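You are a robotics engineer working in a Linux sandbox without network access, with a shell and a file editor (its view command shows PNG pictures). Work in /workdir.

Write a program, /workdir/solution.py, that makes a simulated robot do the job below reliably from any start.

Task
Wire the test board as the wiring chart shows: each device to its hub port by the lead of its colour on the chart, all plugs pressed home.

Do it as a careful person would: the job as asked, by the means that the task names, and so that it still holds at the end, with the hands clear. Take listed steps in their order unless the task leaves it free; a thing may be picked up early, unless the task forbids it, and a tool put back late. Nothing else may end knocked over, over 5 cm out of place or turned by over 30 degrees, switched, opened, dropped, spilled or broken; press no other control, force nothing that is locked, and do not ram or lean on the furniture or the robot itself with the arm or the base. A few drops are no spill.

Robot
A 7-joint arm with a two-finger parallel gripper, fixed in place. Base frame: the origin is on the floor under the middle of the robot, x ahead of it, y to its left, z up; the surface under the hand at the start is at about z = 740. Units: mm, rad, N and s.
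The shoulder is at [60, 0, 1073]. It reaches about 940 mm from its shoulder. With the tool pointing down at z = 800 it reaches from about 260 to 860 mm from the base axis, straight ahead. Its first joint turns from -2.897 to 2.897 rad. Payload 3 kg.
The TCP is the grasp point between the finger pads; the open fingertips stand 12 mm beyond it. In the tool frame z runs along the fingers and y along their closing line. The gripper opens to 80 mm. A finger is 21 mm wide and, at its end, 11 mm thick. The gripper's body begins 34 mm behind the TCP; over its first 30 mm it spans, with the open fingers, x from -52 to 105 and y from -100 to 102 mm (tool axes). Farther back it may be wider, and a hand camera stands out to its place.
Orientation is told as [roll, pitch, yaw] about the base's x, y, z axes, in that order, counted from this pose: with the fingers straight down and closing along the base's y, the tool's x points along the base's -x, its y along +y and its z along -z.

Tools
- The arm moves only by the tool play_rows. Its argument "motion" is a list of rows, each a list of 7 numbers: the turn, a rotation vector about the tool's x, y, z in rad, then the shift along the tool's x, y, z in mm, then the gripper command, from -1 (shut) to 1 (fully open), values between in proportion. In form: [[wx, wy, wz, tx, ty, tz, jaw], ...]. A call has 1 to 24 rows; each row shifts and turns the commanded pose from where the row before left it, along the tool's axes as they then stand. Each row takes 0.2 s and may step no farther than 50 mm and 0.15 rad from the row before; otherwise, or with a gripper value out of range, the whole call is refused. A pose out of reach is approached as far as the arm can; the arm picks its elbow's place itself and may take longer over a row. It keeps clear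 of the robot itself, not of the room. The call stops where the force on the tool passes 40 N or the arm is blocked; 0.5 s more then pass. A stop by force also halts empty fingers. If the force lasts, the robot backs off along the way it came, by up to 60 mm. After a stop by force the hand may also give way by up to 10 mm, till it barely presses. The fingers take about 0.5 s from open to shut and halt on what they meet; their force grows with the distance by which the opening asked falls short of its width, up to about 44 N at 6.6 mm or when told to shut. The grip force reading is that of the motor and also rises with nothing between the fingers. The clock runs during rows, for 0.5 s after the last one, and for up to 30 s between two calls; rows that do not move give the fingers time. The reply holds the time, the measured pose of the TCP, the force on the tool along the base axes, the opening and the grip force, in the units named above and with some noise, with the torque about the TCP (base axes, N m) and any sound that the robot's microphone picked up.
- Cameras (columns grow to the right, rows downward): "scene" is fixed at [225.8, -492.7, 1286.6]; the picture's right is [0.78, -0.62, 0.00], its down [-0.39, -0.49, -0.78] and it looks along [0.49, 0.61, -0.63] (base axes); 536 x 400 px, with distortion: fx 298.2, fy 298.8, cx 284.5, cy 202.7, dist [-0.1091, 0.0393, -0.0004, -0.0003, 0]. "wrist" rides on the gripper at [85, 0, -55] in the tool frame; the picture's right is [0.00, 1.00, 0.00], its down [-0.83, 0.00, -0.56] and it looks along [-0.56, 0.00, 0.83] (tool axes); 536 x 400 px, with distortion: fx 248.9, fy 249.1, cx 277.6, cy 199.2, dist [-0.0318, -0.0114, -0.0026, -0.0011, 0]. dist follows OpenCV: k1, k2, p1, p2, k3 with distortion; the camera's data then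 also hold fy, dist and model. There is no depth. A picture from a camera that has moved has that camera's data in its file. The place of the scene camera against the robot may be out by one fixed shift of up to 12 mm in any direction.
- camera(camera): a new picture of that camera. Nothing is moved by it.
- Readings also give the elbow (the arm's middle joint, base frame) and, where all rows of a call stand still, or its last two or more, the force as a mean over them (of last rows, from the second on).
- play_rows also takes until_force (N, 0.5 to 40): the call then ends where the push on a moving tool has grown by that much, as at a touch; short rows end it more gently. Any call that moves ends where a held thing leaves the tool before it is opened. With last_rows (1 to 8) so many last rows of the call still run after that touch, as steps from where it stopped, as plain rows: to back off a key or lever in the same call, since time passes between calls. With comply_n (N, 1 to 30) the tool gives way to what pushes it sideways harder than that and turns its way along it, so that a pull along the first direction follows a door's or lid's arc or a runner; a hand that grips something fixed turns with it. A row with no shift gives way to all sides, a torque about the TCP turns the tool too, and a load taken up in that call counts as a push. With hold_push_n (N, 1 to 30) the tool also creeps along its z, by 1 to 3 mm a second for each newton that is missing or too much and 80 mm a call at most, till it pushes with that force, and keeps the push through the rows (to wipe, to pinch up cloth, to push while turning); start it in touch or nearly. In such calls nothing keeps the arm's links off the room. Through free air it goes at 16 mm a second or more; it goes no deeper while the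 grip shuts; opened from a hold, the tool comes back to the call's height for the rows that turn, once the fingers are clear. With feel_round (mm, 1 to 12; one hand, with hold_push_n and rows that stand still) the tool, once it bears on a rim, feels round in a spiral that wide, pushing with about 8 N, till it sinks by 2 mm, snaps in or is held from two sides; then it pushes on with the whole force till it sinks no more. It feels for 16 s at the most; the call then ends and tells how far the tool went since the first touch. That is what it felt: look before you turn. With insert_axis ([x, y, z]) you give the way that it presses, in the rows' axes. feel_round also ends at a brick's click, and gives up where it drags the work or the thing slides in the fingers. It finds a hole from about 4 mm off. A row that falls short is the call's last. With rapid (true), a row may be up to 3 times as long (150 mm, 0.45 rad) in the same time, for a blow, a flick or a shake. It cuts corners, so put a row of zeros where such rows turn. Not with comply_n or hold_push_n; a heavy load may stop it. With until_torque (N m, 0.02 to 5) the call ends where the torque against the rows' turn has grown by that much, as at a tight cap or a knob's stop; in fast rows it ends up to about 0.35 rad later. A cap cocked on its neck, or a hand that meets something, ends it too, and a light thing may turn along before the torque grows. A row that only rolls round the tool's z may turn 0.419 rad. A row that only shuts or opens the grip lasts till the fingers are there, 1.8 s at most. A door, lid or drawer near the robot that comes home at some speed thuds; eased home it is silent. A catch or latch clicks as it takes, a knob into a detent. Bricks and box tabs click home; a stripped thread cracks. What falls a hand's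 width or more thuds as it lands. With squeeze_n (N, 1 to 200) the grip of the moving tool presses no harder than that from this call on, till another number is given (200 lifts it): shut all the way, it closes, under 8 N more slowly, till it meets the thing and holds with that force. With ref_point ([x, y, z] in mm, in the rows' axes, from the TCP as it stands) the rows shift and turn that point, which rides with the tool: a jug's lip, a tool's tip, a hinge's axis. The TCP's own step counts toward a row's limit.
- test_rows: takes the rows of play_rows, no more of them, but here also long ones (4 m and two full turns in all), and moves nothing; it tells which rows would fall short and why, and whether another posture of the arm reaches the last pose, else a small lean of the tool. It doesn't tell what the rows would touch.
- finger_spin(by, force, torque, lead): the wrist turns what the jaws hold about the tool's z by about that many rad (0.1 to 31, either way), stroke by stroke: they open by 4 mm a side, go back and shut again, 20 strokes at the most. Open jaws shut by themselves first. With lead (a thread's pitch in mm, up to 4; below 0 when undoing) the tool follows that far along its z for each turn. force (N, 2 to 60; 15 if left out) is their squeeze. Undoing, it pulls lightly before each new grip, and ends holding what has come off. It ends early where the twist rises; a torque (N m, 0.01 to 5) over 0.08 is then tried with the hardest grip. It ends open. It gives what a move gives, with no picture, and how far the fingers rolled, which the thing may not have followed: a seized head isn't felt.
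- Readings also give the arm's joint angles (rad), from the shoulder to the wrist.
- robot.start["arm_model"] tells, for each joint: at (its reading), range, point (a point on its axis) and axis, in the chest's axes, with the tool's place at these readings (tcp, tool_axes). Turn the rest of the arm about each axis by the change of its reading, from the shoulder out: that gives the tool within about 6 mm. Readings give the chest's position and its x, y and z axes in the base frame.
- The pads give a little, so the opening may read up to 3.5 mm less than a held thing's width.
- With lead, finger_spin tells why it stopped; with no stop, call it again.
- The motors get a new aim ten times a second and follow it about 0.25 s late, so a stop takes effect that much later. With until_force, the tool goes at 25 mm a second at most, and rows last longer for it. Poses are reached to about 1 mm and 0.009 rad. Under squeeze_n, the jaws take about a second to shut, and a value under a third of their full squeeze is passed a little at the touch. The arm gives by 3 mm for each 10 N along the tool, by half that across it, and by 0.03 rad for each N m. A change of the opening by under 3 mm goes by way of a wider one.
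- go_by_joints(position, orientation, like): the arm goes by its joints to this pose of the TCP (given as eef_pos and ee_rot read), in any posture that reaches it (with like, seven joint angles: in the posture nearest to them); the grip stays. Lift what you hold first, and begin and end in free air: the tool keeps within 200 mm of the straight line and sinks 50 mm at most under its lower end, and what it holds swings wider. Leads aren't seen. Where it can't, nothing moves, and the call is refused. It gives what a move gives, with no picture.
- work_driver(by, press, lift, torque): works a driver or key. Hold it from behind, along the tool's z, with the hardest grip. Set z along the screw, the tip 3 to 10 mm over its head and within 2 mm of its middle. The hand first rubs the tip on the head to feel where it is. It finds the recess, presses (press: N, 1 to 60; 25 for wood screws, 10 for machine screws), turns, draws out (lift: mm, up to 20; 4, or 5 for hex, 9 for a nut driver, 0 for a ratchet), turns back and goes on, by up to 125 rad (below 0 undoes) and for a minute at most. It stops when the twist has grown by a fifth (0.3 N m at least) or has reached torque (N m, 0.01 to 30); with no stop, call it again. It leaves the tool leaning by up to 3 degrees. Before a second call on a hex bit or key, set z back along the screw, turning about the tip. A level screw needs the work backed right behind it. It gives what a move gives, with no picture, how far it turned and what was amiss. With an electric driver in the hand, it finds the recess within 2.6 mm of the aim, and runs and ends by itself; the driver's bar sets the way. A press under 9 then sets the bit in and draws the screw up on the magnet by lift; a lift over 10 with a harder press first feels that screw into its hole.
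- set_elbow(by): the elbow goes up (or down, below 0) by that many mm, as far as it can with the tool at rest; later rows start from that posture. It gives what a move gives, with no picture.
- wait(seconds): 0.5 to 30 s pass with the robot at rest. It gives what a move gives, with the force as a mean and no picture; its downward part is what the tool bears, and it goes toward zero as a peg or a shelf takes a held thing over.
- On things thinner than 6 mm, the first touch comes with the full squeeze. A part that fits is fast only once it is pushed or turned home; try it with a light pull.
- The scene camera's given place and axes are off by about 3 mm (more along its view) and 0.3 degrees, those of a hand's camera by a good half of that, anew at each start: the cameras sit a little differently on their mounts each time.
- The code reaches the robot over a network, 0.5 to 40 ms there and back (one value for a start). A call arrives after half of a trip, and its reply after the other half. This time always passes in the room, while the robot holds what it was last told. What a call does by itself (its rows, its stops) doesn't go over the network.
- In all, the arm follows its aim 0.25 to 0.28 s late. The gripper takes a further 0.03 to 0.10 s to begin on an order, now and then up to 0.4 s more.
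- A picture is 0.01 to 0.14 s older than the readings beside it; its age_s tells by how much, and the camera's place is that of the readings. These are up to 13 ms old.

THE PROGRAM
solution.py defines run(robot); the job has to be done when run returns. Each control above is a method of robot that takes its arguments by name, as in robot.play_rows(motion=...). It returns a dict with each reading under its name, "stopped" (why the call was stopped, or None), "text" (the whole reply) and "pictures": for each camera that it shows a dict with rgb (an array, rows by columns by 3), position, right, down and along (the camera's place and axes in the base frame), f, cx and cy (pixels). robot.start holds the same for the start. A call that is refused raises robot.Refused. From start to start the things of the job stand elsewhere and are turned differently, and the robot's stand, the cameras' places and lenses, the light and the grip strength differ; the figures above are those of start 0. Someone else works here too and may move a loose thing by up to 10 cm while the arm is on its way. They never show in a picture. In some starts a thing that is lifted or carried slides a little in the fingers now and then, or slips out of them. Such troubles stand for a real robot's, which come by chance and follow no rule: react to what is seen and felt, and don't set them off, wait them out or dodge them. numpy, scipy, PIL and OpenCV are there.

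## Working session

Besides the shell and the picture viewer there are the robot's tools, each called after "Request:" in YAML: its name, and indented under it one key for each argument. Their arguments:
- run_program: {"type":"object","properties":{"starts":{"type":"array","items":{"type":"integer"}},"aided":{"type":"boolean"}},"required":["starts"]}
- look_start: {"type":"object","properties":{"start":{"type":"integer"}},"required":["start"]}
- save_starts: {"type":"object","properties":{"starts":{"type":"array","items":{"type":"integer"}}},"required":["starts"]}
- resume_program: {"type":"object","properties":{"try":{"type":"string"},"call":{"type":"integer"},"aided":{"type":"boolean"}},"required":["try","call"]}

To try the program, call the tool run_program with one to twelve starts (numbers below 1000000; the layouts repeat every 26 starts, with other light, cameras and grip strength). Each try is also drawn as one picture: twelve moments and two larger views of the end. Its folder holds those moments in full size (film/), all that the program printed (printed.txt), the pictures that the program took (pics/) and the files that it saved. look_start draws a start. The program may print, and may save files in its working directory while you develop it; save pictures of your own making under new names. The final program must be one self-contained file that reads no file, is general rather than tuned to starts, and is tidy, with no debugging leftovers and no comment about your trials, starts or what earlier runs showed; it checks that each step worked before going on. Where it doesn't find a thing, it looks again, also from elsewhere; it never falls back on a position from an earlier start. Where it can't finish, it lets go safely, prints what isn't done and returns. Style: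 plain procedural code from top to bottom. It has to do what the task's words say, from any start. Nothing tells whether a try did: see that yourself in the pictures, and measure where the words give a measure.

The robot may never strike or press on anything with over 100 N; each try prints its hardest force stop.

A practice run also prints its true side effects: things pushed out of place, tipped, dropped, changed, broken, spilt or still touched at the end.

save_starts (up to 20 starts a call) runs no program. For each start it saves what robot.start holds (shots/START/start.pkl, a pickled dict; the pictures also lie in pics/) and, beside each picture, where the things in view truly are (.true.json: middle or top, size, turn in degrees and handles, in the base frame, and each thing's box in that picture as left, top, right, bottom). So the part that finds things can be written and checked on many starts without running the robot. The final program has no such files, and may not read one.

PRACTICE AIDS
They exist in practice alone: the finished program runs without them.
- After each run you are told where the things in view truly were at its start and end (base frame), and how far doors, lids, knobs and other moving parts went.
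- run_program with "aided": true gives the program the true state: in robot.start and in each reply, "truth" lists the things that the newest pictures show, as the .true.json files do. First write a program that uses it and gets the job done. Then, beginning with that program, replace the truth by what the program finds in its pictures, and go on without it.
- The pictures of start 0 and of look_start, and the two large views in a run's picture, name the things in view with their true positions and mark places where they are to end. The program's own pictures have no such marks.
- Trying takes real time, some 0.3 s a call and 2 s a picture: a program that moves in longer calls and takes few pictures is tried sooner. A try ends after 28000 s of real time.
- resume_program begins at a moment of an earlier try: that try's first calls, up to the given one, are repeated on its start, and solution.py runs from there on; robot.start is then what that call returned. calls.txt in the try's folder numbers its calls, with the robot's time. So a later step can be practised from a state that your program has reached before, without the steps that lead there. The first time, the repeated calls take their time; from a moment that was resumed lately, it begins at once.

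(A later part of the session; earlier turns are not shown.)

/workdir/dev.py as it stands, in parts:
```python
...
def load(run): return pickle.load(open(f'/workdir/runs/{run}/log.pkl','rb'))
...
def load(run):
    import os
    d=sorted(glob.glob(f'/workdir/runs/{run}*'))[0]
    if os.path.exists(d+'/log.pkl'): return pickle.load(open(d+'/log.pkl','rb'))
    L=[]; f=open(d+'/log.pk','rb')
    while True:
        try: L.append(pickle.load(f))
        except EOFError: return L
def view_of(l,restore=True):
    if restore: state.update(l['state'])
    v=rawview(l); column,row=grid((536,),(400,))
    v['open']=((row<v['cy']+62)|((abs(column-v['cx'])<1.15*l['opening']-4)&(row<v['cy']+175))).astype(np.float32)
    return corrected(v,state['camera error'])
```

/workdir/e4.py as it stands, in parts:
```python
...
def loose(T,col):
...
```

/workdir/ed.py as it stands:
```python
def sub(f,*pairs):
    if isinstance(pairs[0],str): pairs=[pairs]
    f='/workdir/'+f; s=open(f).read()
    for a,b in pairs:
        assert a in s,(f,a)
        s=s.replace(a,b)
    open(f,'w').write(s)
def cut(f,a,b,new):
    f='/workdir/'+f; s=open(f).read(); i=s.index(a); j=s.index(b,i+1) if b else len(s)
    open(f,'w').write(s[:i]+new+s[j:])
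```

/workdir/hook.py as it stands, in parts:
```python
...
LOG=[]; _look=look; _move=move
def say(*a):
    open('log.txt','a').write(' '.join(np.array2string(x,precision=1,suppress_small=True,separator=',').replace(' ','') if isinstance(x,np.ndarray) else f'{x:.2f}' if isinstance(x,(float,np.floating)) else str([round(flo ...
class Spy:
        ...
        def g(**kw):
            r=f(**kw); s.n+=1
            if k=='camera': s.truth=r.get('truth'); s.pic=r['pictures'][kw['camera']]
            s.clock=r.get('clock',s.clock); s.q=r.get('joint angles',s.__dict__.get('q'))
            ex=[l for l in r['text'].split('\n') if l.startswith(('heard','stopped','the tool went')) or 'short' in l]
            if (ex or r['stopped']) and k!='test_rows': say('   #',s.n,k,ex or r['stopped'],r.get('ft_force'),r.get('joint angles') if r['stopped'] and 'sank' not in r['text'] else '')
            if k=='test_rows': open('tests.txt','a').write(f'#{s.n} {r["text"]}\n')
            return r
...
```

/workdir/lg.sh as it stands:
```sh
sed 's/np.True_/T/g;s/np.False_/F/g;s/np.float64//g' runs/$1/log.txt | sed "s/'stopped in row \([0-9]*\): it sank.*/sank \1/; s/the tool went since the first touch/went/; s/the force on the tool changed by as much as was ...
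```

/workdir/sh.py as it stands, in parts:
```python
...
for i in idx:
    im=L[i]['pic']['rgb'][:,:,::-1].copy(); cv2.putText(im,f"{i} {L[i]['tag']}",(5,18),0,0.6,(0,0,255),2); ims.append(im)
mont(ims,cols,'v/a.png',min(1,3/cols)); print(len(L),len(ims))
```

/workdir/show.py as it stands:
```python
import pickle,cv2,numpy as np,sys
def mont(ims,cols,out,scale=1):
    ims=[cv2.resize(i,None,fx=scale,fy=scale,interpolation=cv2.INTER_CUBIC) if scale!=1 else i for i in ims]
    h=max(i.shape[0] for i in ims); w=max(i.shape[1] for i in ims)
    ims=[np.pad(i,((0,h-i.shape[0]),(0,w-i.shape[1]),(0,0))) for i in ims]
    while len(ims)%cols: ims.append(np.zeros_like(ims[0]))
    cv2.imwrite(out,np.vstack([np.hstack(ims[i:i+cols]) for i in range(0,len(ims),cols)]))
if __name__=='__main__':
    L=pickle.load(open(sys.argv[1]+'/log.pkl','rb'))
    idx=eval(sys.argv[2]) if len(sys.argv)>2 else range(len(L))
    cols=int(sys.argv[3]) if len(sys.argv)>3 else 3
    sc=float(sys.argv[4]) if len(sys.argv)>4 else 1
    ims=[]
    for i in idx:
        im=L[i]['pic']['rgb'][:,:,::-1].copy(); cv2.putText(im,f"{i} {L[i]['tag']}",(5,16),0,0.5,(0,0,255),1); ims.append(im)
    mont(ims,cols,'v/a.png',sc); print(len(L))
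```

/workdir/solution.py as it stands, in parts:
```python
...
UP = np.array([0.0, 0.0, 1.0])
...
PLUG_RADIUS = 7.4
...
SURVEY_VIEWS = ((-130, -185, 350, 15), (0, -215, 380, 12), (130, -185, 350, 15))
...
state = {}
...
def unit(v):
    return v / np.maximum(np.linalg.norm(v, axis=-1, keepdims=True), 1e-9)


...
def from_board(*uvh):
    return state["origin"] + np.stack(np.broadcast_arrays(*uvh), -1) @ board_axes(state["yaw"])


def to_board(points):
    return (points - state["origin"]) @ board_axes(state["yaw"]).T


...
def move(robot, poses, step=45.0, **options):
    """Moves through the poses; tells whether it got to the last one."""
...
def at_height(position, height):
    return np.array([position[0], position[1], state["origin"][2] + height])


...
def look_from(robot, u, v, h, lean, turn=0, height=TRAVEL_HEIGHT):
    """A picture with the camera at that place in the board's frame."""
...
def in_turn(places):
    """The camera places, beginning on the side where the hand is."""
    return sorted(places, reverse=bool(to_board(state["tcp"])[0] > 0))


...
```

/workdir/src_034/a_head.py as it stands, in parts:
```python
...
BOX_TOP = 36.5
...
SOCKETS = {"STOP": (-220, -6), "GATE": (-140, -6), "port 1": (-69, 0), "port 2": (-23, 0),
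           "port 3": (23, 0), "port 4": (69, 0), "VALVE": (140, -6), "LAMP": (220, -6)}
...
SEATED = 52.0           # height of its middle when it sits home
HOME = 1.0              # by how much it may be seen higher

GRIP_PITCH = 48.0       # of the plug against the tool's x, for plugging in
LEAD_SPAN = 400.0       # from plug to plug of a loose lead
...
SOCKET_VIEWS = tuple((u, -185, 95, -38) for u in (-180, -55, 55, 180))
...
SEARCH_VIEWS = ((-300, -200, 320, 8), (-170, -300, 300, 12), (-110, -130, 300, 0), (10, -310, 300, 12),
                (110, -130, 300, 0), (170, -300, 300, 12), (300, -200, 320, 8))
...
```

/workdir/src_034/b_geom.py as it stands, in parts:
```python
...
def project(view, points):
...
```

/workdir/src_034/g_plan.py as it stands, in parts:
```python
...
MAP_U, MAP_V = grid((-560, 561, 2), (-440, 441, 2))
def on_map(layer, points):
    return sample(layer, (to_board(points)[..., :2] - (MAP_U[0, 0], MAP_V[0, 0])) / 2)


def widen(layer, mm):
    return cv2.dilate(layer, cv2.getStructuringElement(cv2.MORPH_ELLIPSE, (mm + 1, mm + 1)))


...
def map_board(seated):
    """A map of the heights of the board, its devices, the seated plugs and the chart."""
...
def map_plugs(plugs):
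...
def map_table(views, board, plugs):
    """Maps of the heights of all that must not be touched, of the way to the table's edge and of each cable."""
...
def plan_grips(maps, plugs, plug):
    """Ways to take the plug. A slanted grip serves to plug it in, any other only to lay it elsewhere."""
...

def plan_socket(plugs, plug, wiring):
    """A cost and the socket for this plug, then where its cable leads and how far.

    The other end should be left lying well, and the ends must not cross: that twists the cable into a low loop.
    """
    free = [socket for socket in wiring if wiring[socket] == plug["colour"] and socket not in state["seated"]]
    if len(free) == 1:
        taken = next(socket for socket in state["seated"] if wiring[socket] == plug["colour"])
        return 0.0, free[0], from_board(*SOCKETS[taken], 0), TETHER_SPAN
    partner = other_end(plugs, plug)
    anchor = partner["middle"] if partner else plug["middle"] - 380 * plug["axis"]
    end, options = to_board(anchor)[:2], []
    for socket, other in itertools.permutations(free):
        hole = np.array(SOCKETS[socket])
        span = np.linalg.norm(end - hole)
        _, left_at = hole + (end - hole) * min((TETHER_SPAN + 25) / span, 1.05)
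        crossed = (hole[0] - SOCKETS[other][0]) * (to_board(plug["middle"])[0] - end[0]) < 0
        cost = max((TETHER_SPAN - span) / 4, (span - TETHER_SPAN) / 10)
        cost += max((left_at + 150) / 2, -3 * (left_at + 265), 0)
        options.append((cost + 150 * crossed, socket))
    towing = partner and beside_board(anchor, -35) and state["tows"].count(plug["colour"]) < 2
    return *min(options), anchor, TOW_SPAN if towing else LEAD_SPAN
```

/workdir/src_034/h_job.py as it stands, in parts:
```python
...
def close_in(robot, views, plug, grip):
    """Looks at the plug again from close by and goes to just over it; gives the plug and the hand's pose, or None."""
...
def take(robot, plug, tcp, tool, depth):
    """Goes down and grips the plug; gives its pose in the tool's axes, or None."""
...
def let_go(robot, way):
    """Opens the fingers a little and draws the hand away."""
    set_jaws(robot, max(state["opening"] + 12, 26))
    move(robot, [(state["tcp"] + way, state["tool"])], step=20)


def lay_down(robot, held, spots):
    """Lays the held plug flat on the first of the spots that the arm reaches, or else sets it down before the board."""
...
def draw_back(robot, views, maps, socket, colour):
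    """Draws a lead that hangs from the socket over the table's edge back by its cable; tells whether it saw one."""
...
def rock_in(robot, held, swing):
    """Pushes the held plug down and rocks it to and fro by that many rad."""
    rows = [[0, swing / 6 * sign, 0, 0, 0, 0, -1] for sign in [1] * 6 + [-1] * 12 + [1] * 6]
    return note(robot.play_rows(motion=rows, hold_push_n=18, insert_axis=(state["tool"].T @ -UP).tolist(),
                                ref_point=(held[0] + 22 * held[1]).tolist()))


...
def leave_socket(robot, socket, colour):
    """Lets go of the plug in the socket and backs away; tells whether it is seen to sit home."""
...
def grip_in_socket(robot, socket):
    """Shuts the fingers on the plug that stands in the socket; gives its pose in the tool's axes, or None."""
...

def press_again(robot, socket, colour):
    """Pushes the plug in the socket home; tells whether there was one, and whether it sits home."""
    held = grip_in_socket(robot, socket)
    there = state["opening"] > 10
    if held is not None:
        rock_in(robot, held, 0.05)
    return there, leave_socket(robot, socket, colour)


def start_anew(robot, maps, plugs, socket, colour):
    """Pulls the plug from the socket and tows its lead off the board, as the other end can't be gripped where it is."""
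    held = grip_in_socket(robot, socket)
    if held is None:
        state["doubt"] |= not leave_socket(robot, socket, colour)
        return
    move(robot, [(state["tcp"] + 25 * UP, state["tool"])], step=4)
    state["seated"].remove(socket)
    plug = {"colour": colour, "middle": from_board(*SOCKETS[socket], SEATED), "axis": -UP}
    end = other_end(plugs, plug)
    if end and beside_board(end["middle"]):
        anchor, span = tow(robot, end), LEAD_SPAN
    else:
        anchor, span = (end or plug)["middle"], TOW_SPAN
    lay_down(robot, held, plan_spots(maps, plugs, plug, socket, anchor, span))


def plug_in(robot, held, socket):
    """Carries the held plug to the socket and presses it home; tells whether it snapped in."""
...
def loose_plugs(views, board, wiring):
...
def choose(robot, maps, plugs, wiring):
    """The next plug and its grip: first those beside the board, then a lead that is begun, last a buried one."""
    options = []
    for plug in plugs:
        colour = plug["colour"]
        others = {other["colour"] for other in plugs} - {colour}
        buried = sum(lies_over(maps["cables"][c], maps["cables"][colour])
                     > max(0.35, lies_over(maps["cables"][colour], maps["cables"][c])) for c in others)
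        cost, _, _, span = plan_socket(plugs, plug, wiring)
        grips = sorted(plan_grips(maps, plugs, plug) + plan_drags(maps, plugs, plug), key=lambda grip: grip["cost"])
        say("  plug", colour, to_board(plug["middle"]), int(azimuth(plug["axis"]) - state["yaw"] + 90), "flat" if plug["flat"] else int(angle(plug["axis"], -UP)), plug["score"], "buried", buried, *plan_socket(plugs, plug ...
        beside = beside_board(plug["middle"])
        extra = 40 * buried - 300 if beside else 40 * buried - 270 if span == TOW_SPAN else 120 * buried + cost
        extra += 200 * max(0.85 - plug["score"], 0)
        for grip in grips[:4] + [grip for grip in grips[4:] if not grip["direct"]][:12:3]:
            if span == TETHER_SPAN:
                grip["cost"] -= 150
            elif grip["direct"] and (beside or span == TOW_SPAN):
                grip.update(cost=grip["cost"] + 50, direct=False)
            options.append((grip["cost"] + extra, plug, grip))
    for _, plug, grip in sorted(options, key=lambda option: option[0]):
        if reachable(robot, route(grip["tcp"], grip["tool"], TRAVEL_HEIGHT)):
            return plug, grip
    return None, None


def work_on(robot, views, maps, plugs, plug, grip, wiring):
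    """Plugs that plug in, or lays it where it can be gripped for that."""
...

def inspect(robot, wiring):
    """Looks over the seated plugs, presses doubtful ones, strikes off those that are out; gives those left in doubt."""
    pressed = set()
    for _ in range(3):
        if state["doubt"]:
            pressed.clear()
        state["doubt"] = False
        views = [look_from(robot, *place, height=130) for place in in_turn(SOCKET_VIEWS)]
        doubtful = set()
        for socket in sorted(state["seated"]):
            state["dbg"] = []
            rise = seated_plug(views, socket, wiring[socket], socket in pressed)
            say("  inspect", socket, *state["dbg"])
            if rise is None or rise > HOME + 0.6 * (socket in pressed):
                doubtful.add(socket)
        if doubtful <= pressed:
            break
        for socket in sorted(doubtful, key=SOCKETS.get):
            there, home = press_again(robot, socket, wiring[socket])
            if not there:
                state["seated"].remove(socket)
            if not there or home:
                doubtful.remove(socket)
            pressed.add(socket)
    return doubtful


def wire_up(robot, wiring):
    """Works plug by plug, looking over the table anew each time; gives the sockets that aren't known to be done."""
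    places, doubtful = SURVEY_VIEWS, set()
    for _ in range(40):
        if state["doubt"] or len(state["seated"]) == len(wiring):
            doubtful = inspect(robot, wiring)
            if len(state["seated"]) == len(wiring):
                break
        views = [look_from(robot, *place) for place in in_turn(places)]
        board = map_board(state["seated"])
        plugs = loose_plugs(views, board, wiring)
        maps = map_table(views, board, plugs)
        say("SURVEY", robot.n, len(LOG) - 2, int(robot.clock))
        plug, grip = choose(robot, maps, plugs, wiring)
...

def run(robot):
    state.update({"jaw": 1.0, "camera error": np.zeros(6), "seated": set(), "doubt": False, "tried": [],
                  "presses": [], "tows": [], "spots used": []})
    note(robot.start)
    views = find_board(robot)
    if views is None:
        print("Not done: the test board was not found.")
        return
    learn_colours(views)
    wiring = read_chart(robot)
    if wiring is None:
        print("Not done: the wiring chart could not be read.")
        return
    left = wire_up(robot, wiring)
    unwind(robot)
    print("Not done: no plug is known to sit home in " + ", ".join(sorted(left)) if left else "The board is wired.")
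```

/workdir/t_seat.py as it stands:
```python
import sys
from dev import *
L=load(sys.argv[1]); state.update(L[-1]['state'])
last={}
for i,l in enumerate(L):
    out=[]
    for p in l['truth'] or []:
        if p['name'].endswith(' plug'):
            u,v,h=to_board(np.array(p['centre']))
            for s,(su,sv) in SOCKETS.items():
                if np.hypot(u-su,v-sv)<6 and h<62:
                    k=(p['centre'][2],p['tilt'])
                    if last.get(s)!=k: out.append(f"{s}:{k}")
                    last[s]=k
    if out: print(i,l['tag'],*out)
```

```bash
cd /workdir && python3 - <<'E'
from ed import *
sub('src/g_plan.py','''def plan_socket(plugs, plug, wiring):
''','''def unseen_end(maps, plug):
    """A place for the lead's other end where that isn't seen: the way its cable runs farthest."""
    cable = maps["cables"][plug["colour"]] > 0.5
    _, pieces = cv2.connectedComponents(widen(np.uint8(cable | (map_plugs([plug]) > 0)), 24))
    own = pieces == on_map(pieces.astype(np.float32), plug["middle"][None, None]).item()
    ways = np.vstack([from_board(MAP_U, MAP_V, PLUG_RADIUS)[cable & own] - plug["middle"], -100 * plug["axis"]])
    return plug["middle"] + 380 * unit(ways[np.argmax(np.linalg.norm(ways, axis=1))])


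def behind_things(maps, plug):
    """Whether the plug lies out past other things, which it would sweep along if its lead were drawn in."""
    way = plug["middle"] + np.arange(0, 121, 8)[:, None] * unit(from_board(0, -120, PLUG_RADIUS) - plug["middle"])
    return abs(to_board(plug["middle"])[0]) > 330 and on_map(widen(maps["solid"], 20), way[None]).max() > 0


def plan_socket(maps, plugs, plug, wiring):
''')
sub('src/g_plan.py','else plug["middle"] - 380 * plug["axis"]','else unseen_end(maps, plug)')
sub('src/h_job.py','plan_socket(plugs, plug, wiring)','plan_socket(maps, plugs, plug, wiring)')
sub('src/h_job.py','''        extra += 200 * max(0.85 - plug["score"], 0)
''','''        extra += 200 * max(0.85 - plug["score"], 0) - 500 * behind_things(maps, plug)
''')
sub('src/h_job.py','"""The next plug and its grip: first those beside the board, then a lead that is begun, last a buried one."""','"""The next plug and its grip: first those that lie badly, then a lead that is begun, last a buried one."""')
E
cat probe_edge.py; cat > probe_far.py <<'E'


_wire_up=wire_up
def wire_up(robot,wiring):
    for _ in range(2):
        views = [look_from(robot, *place) for place in in_turn(SURVEY_VIEWS)]
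        board = map_board(state["seated"]); plugs = loose_plugs(views, board, wiring); maps = map_table(views, board, plugs)
        plug=min([p for p in plugs if p['colour']=='white'],key=lambda p:to_board(p['middle'])[0])
        grip=min(plan_grips(maps,plugs,plug),key=lambda g:g['cost']+60*g['direct'])
        aim=close_in(robot,views,plug,grip); held=aim and take(robot,*aim,grip['depth'])
        if held is None: let_go(robot,30*UP); continue
        sl=[to_board(np.array(p['centre'])) for l in LOG for p in l['truth'] or [] if 'sleeve' in p['name']]
        s=max(sl,key=lambda x:x[0]); say('PROBE sleeve',s)
        move(robot,[(at_height(state['tcp'],60),state['tool'])])
        lay_down(robot,held,[(from_board(s[0]-42,s[1]+dv,PLUG_RADIUS),state['yaw']+90+a) for dv,a in ((42,20),(42,0))])
        break
    return _wire_up(robot,wiring)
E
sh mk.sh; cat probe_far.py >> solution.py; python3 - <<'E'
from dev import *
L=load('031_start43'); state.update(L[-1]['state'])
print({(p['name'],tuple(to_board(np.array(p['centre'])).round())) for l in L for p in l['truth'] or [] if 'sleeve' in p['name'] or 'cup' in p['name']})
E
```

```text
_work=work_on; DONE=[]
def work_on(robot, views, maps, plugs, plug, grip, wiring):
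    _, socket, anchor, span = plan_socket(plugs, plug, wiring)
    if span==TETHER_SPAN and "way" not in grip and len(DONE)<1:
        aim = close_in(robot, views, plug, grip); held = aim and take(robot, *aim, grip["depth"])
        if held is not None:
            DONE.append(1); u=to_board(anchor)[0]
            lay_down(robot, held, [(from_board((0.8*u if state['origin'][0]<600 else u-90),-318,7.4), state["yaw"]+180+d) for d in (40,-40,60,-60,0)]); say("PROBE laid"); return
    _work(robot, views, maps, plugs, plug, grip, wiring)
_wire=wire_up
def wire_up(robot,wiring):
    c={3:'white',11:'white'}.get(0,None)
    views = [look_from(robot, *place) for place in in_turn(SURVEY_VIEWS)]
    board = map_board(state["seated"]); plugs = loose_plugs(views, board, wiring); maps = map_table(views, board, plugs)
    ok=[c for c in (('red','blue','white') if state['origin'][0]>600 else ('white',) if state['origin'][0]>450 else ('yellow','blue')) if all(not beside_board(p['middle'],10) for p in plugs if p['colour']==c) and not any(lies_over(maps['cables'][o],maps['cables'][c])>0.35 for o in COLOURS if o!=c)]
    c=(ok or ['white'])[0]; say('PROBE',c)
    return _wire(robot,{k:v for k,v in wiring.items() if v==c})
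{('suction cup', (np.float64(-351.0), np.float64(-95.0), np.float64(13.0))), ('buffer sleeve', (np.float64(-365.0), np.float64(-195.0), np.float64(12.0))), ('buffer sleeve', (np.float64(-426.0), np.float64(-195.0), np.float64(12.0))), ('suction cup', (np.float64(-414.0), np.float64(-95.0), np.float64(13.0))), ('suction cup', (np.float64(-477.0), np.float64(-96.0), np.float64(13.0)))}
```

```bash
cd /workdir && python3 - <<'E'
from ed import *
sub('src/g_plan.py','unit(from_board(0, -120, PLUG_RADIUS) - plug["middle"])','unit(state["origin"] - plug["middle"])')
sub('src/g_plan.py','on_map(widen(maps["solid"], 20), way[None])','on_map(widen(maps["solid"], 30), way[None])')
sub('probe_far.py','((42,20),(42,0))','((-33,0),(-33,20))')
E
sh mk.sh; cat probe_far.py >> solution.py; python3 -c "import solution"
```

```text
(no output)
```

Request:
run_program:
  starts: [18,20,24]
  aided: true

```text
start 18: the program ran to its end; ended at 926 s after 646 calls; force stops 0; side effects: none; picture: runs/036_start18/film.png
truly, at the start (base frame, mm): red lead middle [585.0, 417.0, 743.0]; red plug middle [406.0, 513.0, 747.0], turned 65.0 degrees; red plug middle [762.0, 314.0, 747.0], turned 60.0 degrees; yellow lead middle [526.0, 526.0, 743.0]; yellow plug middle [375.0, 662.0, 747.0], turned 48.0 degrees; yellow plug middle [678.0, 389.0, 747.0], turned 48.0 degrees; white lead middle [375.0, 474.0, 743.0]; white plug middle [228.0, 616.0, 747.0], turned 46.0 degrees; white plug middle [521.0, 332.0, 747.0], turned 46.0 degrees; blue lead middle [501.0, 445.0, 743.0]; blue plug middle [357.0, 589.0, 747.0], turned 45.0 degrees; blue plug middle [646.0, 302.0, 747.0], turned 45.0 degrees
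truly, at the end (base frame, mm): red lead middle [507.0, 678.0, 887.0]; red plug middle [413.0, 738.0, 792.0], turned 69.0 degrees; red plug middle [557.0, 604.0, 792.0], turned 113.0 degrees; yellow lead middle [534.0, 646.0, 890.0]; yellow plug middle [469.0, 681.0, 792.0], turned 157.0 degrees; yellow plug middle [589.0, 571.0, 792.0], turned -157.0 degrees; white lead middle [613.0, 560.0, 887.0]; white plug middle [524.0, 636.0, 792.0], turned 67.0 degrees; white plug middle [668.0, 484.0, 792.0], turned -158.0 degrees; blue lead middle [643.0, 514.0, 821.0]; blue plug middle [622.0, 538.0, 792.0], turned -112.0 degrees; blue plug middle [724.0, 427.0, 792.0], turned -67.0 degrees; suction cup middle [257.0, 768.0, 753.0], turned 45.0 degrees; buffer sleeve middle [177.0, 707.0, 752.0], turned 45.0 degrees; suction cup middle [213.0, 812.0, 753.0], turned 45.0 degrees; buffer sleeve middle [134.0, 750.0, 752.0], turned 45.0 degrees
The board is wired.

start 20: the program ran to its end; ended at 761 s after 569 calls; force stops 0; side effects: none; picture: runs/036_start20/film.png
truly, at the start (base frame, mm): red lead middle [440.0, 478.0, 743.0]; red plug middle [299.0, 625.0, 747.0], turned 44.0 degrees; red plug middle [582.0, 332.0, 747.0], turned 44.0 degrees; yellow lead middle [568.0, 484.0, 743.0]; yellow plug middle [394.0, 584.0, 747.0], turned 63.0 degrees; yellow plug middle [721.0, 352.0, 747.0], turned 50.0 degrees; white lead middle [442.0, 394.0, 743.0]; white plug middle [307.0, 547.0, 747.0], turned 41.0 degrees; white plug middle [577.0, 241.0, 747.0], turned 41.0 degrees; blue lead middle [504.0, 526.0, 744.0]; blue plug middle [367.0, 677.0, 747.0], turned 44.0 degrees; blue plug middle [634.0, 370.0, 747.0], turned 41.0 degrees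; buffer sleeve middle [177.0, 707.0, 752.0], turned 45.0 degrees; buffer sleeve middle [135.0, 750.0, 752.0], turned 45.0 degrees; suction cup middle [258.0, 768.0, 753.0], turned 45.0 degrees; buffer sleeve middle [92.0, 792.0, 752.0], turned 45.0 degrees
truly, at the end (base frame, mm): red lead middle [492.0, 681.0, 892.0]; red plug middle [413.0, 738.0, 792.0], turned 113.0 degrees; red plug middle [557.0, 603.0, 792.0], turned -112.0 degrees; yellow lead middle [542.0, 639.0, 893.0]; yellow plug middle [470.0, 682.0, 792.0], turned 158.0 degrees; yellow plug middle [589.0, 570.0, 792.0], turned 113.0 degrees; white lead middle [605.0, 579.0, 887.0]; white plug middle [525.0, 636.0, 793.0], turned 113.0 degrees; white plug middle [668.0, 483.0, 792.0], turned -112.0 degrees; blue lead middle [683.0, 509.0, 892.0]; blue plug middle [622.0, 538.0, 792.0], turned 113.0 degrees; blue plug middle [724.0, 427.0, 792.0], turned -111.0 degrees
The board is wired.

start 24: the program ran to its end; ended at 1043 s after 719 calls; force stops 0; side effects: none; picture: runs/036_start24/film.png
truly, at the start (base frame, mm): red lead middle [538.0, 383.0, 743.0]; red plug middle [394.0, 526.0, 747.0], turned 45.0 degrees; red plug middle [683.0, 240.0, 747.0], turned 45.0 degrees; yellow lead middle [549.0, 489.0, 743.0]; yellow plug middle [409.0, 637.0, 747.0], turned 43.0 degrees; yellow plug middle [688.0, 340.0, 747.0], turned 43.0 degrees; white lead middle [378.0, 466.0, 743.0]; white plug middle [224.0, 599.0, 747.0], turned 49.0 degrees; white plug middle [532.0, 332.0, 747.0], turned 49.0 degrees; blue lead middle [512.0, 465.0, 743.0]; blue plug middle [369.0, 611.0, 747.0], turned 44.0 degrees; blue plug middle [655.0, 320.0, 747.0], turned 44.0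 degrees; buffer sleeve middle [177.0, 707.0, 752.0], turned 45.0 degrees; buffer sleeve middle [134.0, 750.0, 752.0], turned 45.0 degrees; suction cup middle [257.0, 768.0, 753.0], turned 45.0 degrees; buffer sleeve middle [92.0, 792.0, 752.0], turned 45.0 degrees
truly, at the end (base frame, mm): red lead middle [519.0, 686.0, 874.0]; red plug middle [413.0, 738.0, 792.0], turned -68.0 degrees; red plug middle [558.0, 605.0, 795.0], turned -113.0 degrees; yellow lead middle [562.0, 604.0, 805.0]; yellow plug middle [471.0, 681.0, 793.0], turned -73.0 degrees; yellow plug middle [589.0, 571.0, 792.0], turned -115.0 degrees; white lead middle [600.0, 576.0, 887.0]; white plug middle [523.0, 635.0, 793.0], turned 113.0 degrees; white plug middle [668.0, 484.0, 792.0], turned -112.0 degrees; blue lead middle [640.0, 521.0, 820.0]; blue plug middle [621.0, 538.0, 792.0], turned 63.0 degrees; blue plug middle [723.0, 428.0, 793.0], turned -67.0 degrees
Not done: no plug is known to sit home in port 2
```

```bash
cd /workdir && for s in 18 20 24; do sh lg.sh 036_start$s | grep -A9 PROBE | grep -E "PROBE|lay|plug white" | cut -c1-120|head -4; sh lg.sh 036_start$s | grep TAKE | head -3 | cut -c1-100; done; python3 t_seat.py 036_start24 | grep "port 2"; sh lg.sh 036_start24 | grep -vE "^  (plug|close|gripped|inspect (G|L|S|V|port [134]))|^SURVEY" | tail -62 | cut -c1-170
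```

```text
PROBE sleeve [-364.7,-194.6,12.]
  lay [-406.7,-227.6,7.4] 180.00 0.11 2
  plug white [-2.4,-220.9,7.4] 3 flat 1.04 buried 0 41.10 VALVE [(3, T)]
TAKE 61 yellow [-192.3,-87.5,7.4] -> aside 60 0 65 [2.7,-28.,0.]
TAKE 84 yellow [213.4,-65.2,7.4] -> aside 66 0 36 [3.7,0.,0.]
TAKE 103 yellow [214.,-75.9,7.4] -> aside 84 0 65 [1.,-28.,0.]
PROBE sleeve [-365.2,-194.8,11.8]
  lay [-407.2,-227.8,7.4] 180.00 0.52 2
  plug white [-1.5,-233.3,7.4] 0 flat 1.00 buried 0 40.95 VALVE [(2, T)]
TAKE 67 blue [194.9,-110.1,7.4] -> aside 41 32 6.70 [85.5,0.,0.]
TAKE 96 blue [-210.7,-79.8,7.4] -> aside 61 0 65 [6.,-14.,0.]
TAKE 119 yellow [268.9,-61.2,7.4] -> aside 58 0 65 [2.6,-28.,-0.]
PROBE sleeve [-364.7,-194.2,12.1]
  lay [-406.7,-227.2,7.4] 180.00 0.29 2
  plug white [-1.5,-219.,7.4] 2 flat 0.96 buried 0 40.53 VALVE [(3, T)]
TAKE 67 yellow [253.5,-93.3,7.4] -> aside 48 32 6.70 [88.,-26.,0.]
TAKE 93 yellow [-160.9,-79.5,7.4] -> aside 59 0 65 [6.5,-28.,0.]
TAKE 114 blue [245.9,-131.1,7.4] -> aside 42 32 6.70 [88.9,0.,0.]
65 leave_socket #410 port 2:(796.0, 3)
70 leave_socket #435 port 2:(795.0, 4)
96 check_grip #598 port 2:(796.0, 4) GATE:(793.0, 4)
110 leave_socket #704 port 2:(795.0, 5)
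  pressed False [0.3,0.3,-6.3]
   # 405 play_rows ['heard: snap'] [-3.2, -3.9, 16.6] 
  rocked True [0.3,0.5,-8.6]
   off 407 [1.1,0.6,-12.4] 0.01 [1.005, 0.789, -0.03, 1.897, 0.433, -0.323, -0.246]
DOUBT port 2 [4.2, 0.69, 1.0, 0.4]
  inspect port 2 [4.1, 0.59, 1.0, 0.42] [4.3, 0.63, 1.0, 0.41] [4.1, 0.6, 1.0, 0.39]
AGAIN 429 port 2 12.80
   off 432 [0.2,1.5,-11.1] 0.01 [1.016, 0.78, -0.063, 1.899, 0.34, -0.278, -0.157]
DOUBT port 2 [4.0, 0.66, 1.0, 0.38]
  inspect port 2 [4.0, 0.59, 1.0, 0.37] [4.0, 0.6, 1.0, 0.39] [4.0, 0.61, 1.0, 0.37]
TAKE 460 red [-77.6,-181.1,7.4] -> STOP -146 32 6.70 [-6.3,44.,0.]
  held [-3.7,0.,9.2] 43.60 0.40 0.48 true[-3.8, -0.2, 9.5] tilt1 lean-46
   # 485 play_rows ['went: [-0.1, -0.1, -6.7]', 'heard: snap', sank 15
  pressed True [0.4,0.5,-10.3]
  SEATED STOP [0.2, 0.64, 1.0, 0.33]
TAKE 502 white [-1.8,-218.2,7.4] -> VALVE 2 32 6.70 [93.3,48.,0.]
  held [-4.,0.,9.7] 48.47 0.40 0.42 true[-4.3, -0.1, 10.4] tilt1 lean-42
   # 525 play_rows ['went: [-0.5, -0.2, -6.8]', 'heard: snap', sank 18
  pressed True [0.4,-0.,-10.3]
  SEATED VALVE [-0.2, 0.28, 1.0, 0.29]
TAKE 542 white [-148.8,-158.6,7.4] -> aside -107 32 6.70 [124.4,0.,0.]
  lay [-44.,-196.,7.4] 205.92 0.00 60
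TAKE 572 white [-51.1,-203.1,7.4] -> port 1 -147 32 6.70 [-8.6,48.,-0.]
  held [-3.5,0.,9.6] 47.61 0.40 0.41 true[-4.4, -0.0, 10.4] tilt0 lean-43
   # 592 play_rows ['went: [-2.5, -2.9, -3.5]', sank 24
  pressed False [0.7,-2.8,-6.3]
  rocked False [0.4,-2.5,-8.]
   off 594 [1.4,0.9,-11.4] 0.02 [1.161, 0.97, -0.25, 1.665, 0.023, -0.223, 0.293]
  held [-3.2,0.,9.9] 47.61 0.40 0.35 true[-4.0, -0.1, 10.2] tilt4 lean-43
   # 601 play_rows ['went: [-1.5, -1.7, -5.5]', sank 23
  pressed False [0.3,-1.8,-7.5]
  rocked False [0.2,-1.6,-8.4]
   off 603 [0.,0.6,-11.1] 0.01 [1.176, 0.976, -0.265, 1.667, 0.031, -0.23, 0.283]
  held [-3.5,0.,9.6] 47.61 -0.40 0.36 true[-4.2, -0.2, 10.1] tilt3 lean-43
   # 610 play_rows ['went: [-1.4, -1.2, -5.1]', sank 24
  pressed False [0.3,-0.8,-6.7]
  rocked False [0.3,-0.8,-8.2]
   off 612 [0.7,0.,-11.7] 0.01 [1.178, 0.976, -0.265, 1.656, 0.045, -0.204, 0.276]
  lay [4.,-204.,7.4] -124.48 47.61 60
TAKE 630 white [3.8,-209.,7.4] -> port 1 -122 32 6.70 [8.8,48.,-0.]
  held [-3.5,0.,9.6] 48.01 0.00 0.38 true[-3.8, 0.1, 10.4] tilt0 lean-42
   # 651 play_rows ['went: [-1.0, -0.2, -3.2]', sank 24
  pressed False [0.2,-0.2,-6.2]
  rocked False [0.3,0.,-7.2]
   off 653 [-0.1,0.7,-12.2] 0.01 [1.196, 0.979, -0.255, 1.648, 0.211, -0.197, 0.119]
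  held [-3.5,0.,9.6] 48.01 0.00 0.39 true[-3.9, -0.4, 10.0] tilt0 lean-42
   # 661 play_rows ['went: [-2.7, -3.2, -4.1]', sank 24
  pressed False [0.5,-2.8,-6.7]
  rocked False [0.2,-2.5,-8.]
   off 663 [0.,0.7,-11.] 0.01 [1.159, 0.972, -0.213, 1.669, 0.197, -0.248, 0.11]
  held [-3.5,0.,9.6] 48.01 0.00 0.36 true[-4.3, 0.0, 10.2] tilt4 lean-42
   # 672 play_rows ['went: [-0.8, -2.9, -6.3]', sank 24
  pressed False [0.,-1.9,-7.3]
   # 673 play_rows ['heard: snap'] [-3.5, -5.4, 17.2] 
  rocked True [0.3,-1.7,-9.7]
   off 675 [0.1,-0.6,-9.5] 0.01 [1.203, 0.808, -0.22, 1.911, 0.211, -0.314, 0.101]
  SEATED port 1 [-0.3, 0.4, 1.0, 0.34]
  inspect port 2 [4.1, 0.6, 1.0, 0.42] [4.5, 0.63, 1.0, 0.4] [4.3, 0.62, 1.0, 0.35]
AGAIN 698 port 2 12.70
   off 701 [-0.5,0.9,-10.1] 0.01 [1.063, 0.78, -0.154, 1.913, 0.136, -0.271, 0.07]
DOUBT port 2 [4.1, 0.66, 1.0, 0.37]
  inspect port 2 [3.8, 0.6, 1.0, 0.35] [3.8, 0.62, 1.0, 0.39] [4.0, 0.61, 1.0, 0.35]
```

```bash
cd /workdir && python3 - <<'E'
from dev import *
L=load('036_start24'); ims=[]
for i,socket in ((64,'port 2'),(65,'port 2'),(67,'port 2'),(112,'port 2'),(96,'port 1'),(97,'port 1'),(102,'port 1'),(104,'port 1')):
    v=view_of(L[i]); c=project(v,from_board(*SOCKETS[socket],BOX_TOP)[None])[0]; k=3
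    M=np.array([[-k,0,220+k*c[0]],[0,-k,190+k*c[1]]],float)
    im=cv2.warpAffine(v['rgb'][:,:,::-1].copy(),M,(440,300),flags=cv2.INTER_CUBIC); cv2.putText(im,f"{i} {L[i]['tag']}",(5,18),0,0.6,(0,0,255),2); ims.append(im)
mont(ims,4,'v/a.png',1)
for s in (18,20,24):
    L=load(f'036_start{s}'); state.update(L[-1]['state'])
    print(s,[(i,to_board(np.array(p['centre'])).round().tolist()) for i,l in enumerate(L) for p in l['truth'] or [] if 'sleeve' in p['name'] and to_board(np.array(p['centre']))[0]>-400][-1])
E
sh lg.sh 036_start24 | grep -B22 -m1 "rocked True \[0.3,0.5" | grep -vE "^  (plug|close|gripped)" | cut -c1-150
```

```text
18 (95, [-365.0, -195.0, 12.0])
20 (90, [-365.0, -195.0, 12.0])
24 (100, [-365.0, -194.0, 12.0])
TAKE 341 blue [84.2,-191.3,7.4] -> port 4 -147 32 6.70 [-12.9,48.,0.]
  held [-4.6,0.,9.9] 47.67 0.00 0.46 true[-4.9, -0.4, 9.6] tilt0 lean-42
   # 362 play_rows ['went: [-0.4, -0.4, -7.2]', 'heard: snap', sank 15
  pressed True [0.2,0.4,-10.2]
  SEATED port 4 [0.3, 0.67, 1.0, 0.32]
SURVEY 378 61 543
TAKE 379 red [321.4,-167.5,7.4] -> port 2 3 32 6.70 [90.5,48.,0.]
  held [-2.8,0.,9.3] 48.01 0.00 0.51 true[-2.8, 0.0, 9.0] tilt1 lean-42
   # 404 play_rows ['went: [-0.8, -0.4, -3.3]', sank 24
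  pressed False [0.3,0.3,-6.3]
   # 405 play_rows ['heard: snap'] [-3.2, -3.9, 16.6] 
  rocked True [0.3,0.5,-8.6]
```

View /workdir/v/a.png

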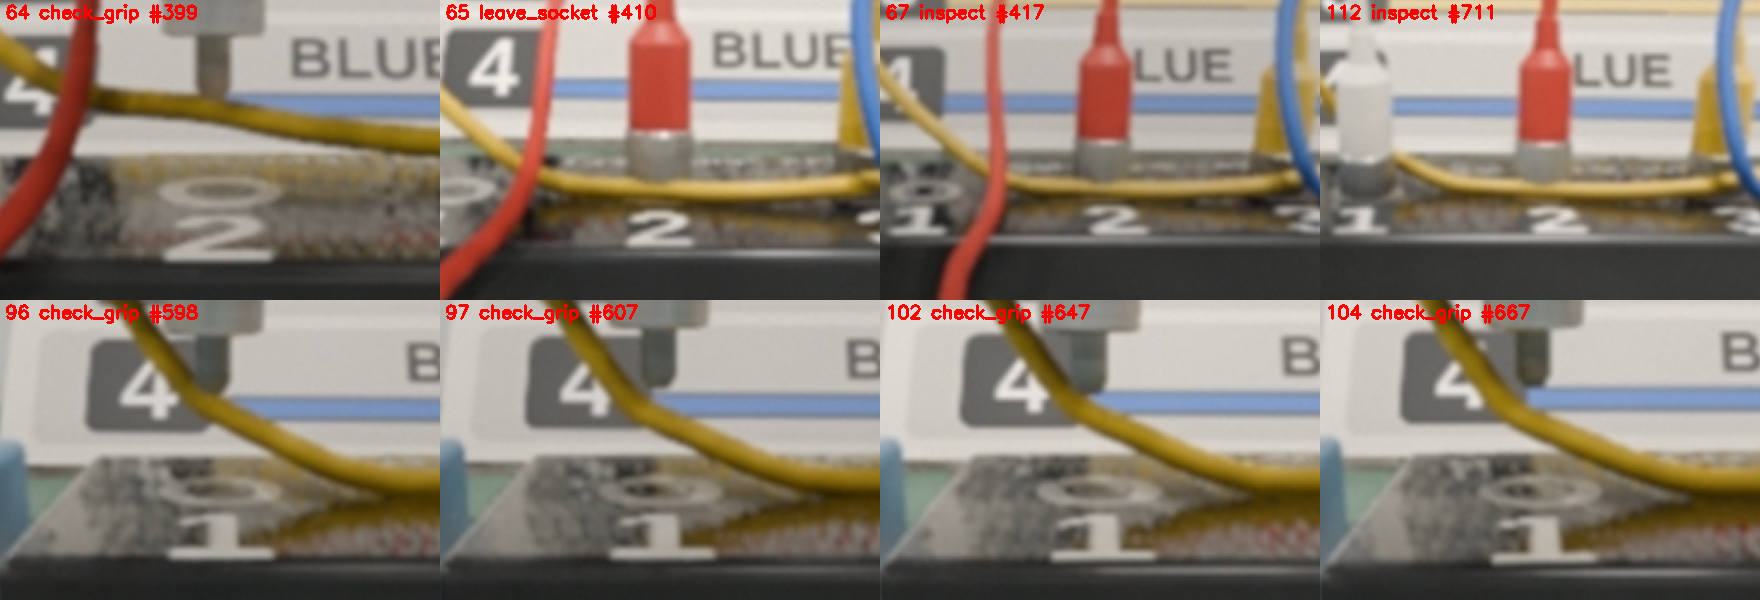

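```bash
cd /workdir && for d in runs/0{2[2-9],3[0-6]}_start*; do [ -f $d/log.txt ] && grep -A3 "rocked True" $d/log.txt | grep -E "rocked True|SEATED|DOUBT" | tr '\n' ' ' | cut -c1-200 | sed "s|^|${d#runs/} |;s/np.float64//g" | grep . ; done; echo; for d in runs/0{2[2-9],3[0-6]}_start*; do [ -f $d/log.txt ] && grep "pressed True" $d/log.txt; done | sed 's/.*,//;s/\]//' | sort -n | awk '{a[NR]=$1} END{print NR,a[1],a[int(NR*.5)],a[int(NR*.99)],a[NR]}'
python3 - <<'E'
import glob,re,ast
n=0;hi=[]
for f in sorted(glob.glob('/workdir/runs/0[23]*/log.txt')):
    if not 24<=int(f.split('/')[-2][:3])<=36: continue
    for l in open(f):
        if l.startswith('  inspect'):
            t=[ast.literal_eval(x) for x in re.findall(r'\[.*?\]',l)]
            r=[a[0] for a in t if len(a)==4 and a[1]>0.15 and a[2]>0.6 and a[3]>0.24 and a[0]>-1.5]
            n+=1
            if r and min(r)>1.6: hi.append((f.split('/')[-2],l.split('[')[0][10:].strip(),min(r),len(r)))
print(n,hi)
E
```

```text
028_start0   rocked True [-0.4,-0.9,-9.3] DOUBT port 1 [1.3, 0.41, 1.02, 0.33] 
036_start24   rocked True [0.3,0.5,-8.6] DOUBT port 2 [4.2, 0.69, 1.0, 0.4]   rocked True [0.3,-1.7,-9.7]   SEATED port 1 [-0.3, 0.4, 1.0, 0.34] 

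358 -12.6 -10. -8.6 -5.1
506 [('028_start6', 'port 2', 2.0, 3), ('030_start18', 'port 2', 1.7, 2), ('031_start29', 'port 2', 2.6, 3), ('031_start29', 'port 3', 3.0, 3), ('036_start24', 'port 2', 4.1, 3), ('036_start24', 'port 2', 4.0, 3), ('036_start24', 'port 2', 4.1, 3), ('036_start24', 'port 2', 3.8, 3)]
```

```bash
cd /workdir && python3 - <<'E'
from ed import *
cut('src/h_job.py','def press_again(','def start_anew(','''def press_again(robot, socket, colour, pinching):
    """Pushes the plug in the socket home; one that may be pinching a cable is pulled out and plugged in anew.

    Tells whether there is a plug in the socket, and whether it sits home.
    """
    held = grip_in_socket(robot, socket)
    there = state["opening"] > 10
    if held is not None and pinching:
        say("REPLUG", robot.n, socket)
        move(robot, [(state["tcp"] + 15 * UP, state["tool"])], step=4)
        if not plug_in(robot, held, socket):
            lay_down(robot, held, [])
            return False, False
    elif held is not None:
        rock_in(robot, held, 0.05)
    return there, leave_socket(robot, socket, colour)


''')
cut('src/h_job.py','def inspect(','def run(','''def inspect(robot, wiring):
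    """Looks over the seated plugs, presses doubtful ones, strikes off those that are out; gives those left in doubt."""
    pressed = set()
    for _ in range(7):
        if state["doubt"]:
            pressed.clear()
        state["doubt"] = False
        views = [look_from(robot, *place, height=130) for place in in_turn(SOCKET_VIEWS)]
        doubtful, pinching = set(), set()
        for socket in state["seated"]:
            state["dbg"] = []
            rise = seated_plug(views, socket, wiring[socket], socket in pressed)
            say("  inspect", socket, *state["dbg"])
            if rise is None or rise > HOME + 0.6 * (socket in pressed):
                doubtful.add(socket)
            if rise is not None and rise > PINCHING and socket in pressed:
                pinching.add(socket)
        due = (doubtful - pressed) | pinching
        if not due:
            break
        for socket in sorted(due, key=SOCKETS.get):
            there, home = press_again(robot, socket, wiring[socket], socket in pinching)
            if not there:
                state["seated"].remove(socket)
            if not there or home:
                doubtful.remove(socket)
            pressed.add(socket)
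    return doubtful


def wire_up(robot, wiring):
    """Works plug by plug, looking over the table anew each time; gives the sockets that aren't known to be done."""
    searching, doubtful = False, set()
    for _ in range(40):
        if state["doubt"] or len(state["seated"]) == len(wiring):
            doubtful = inspect(robot, wiring)
            if len(state["seated"]) == len(wiring):
                break
        views = [look_from(robot, *place) for place in in_turn(SURVEY_VIEWS + SEARCH_VIEWS * searching)]
        board = map_board(state["seated"])
        plugs = loose_plugs(views, board, wiring)
        maps = map_table(views, board, plugs)
        say("SURVEY", robot.n, len(LOG) - 2, int(robot.clock), searching)
        plug, grip = choose(robot, maps, plugs, wiring)
        ends = [loose["colour"] for loose in plugs] + [wiring[socket] for socket in state["seated"]]
        searching = not searching and (plug is None or ends.count(plug["colour"]) < 2)
        if searching:
            continue
        if plug is not None:
            work_on(robot, views, maps, plugs, plug, grip, wiring)
            continue
        unfinished = {wiring[socket] for socket in wiring if socket not in state["seated"]}
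        begun = [socket for socket in sorted(state["seated"]) if wiring[socket] in unfinished]
        if not begun:
            break
        if not draw_back(robot, views, maps, begun[0], wiring[begun[0]]):
            start_anew(robot, maps, plugs, begun[0], wiring[begun[0]])
    return doubtful | (set(wiring) - state["seated"])


''')
sub('src/a_head.py','''HOME = 1.0              # by how much it may be seen higher
''','''HOME = 1.0              # by how much it may be seen higher
PINCHING = 2.5          # seen higher by this much though pressed, it may have a cable under it
''')
E
cat > probe_pinch.py <<'E'


_sp=seated_plug; _pa=press_again; FIXED=set()
def seated_plug(views,socket,colour,felt):
    r=_sp(views,socket,colour,felt)
    return 4.0 if socket in ('port 2','LAMP') and socket not in FIXED else r
def press_again(robot,socket,colour,pinching):
    if pinching: FIXED.add(socket)
    return _pa(robot,socket,colour,pinching)
E
sh mk.sh; cat probe_far.py probe_pinch.py >> solution.py; python3 -c "import solution"
```

```text
(no output)
```

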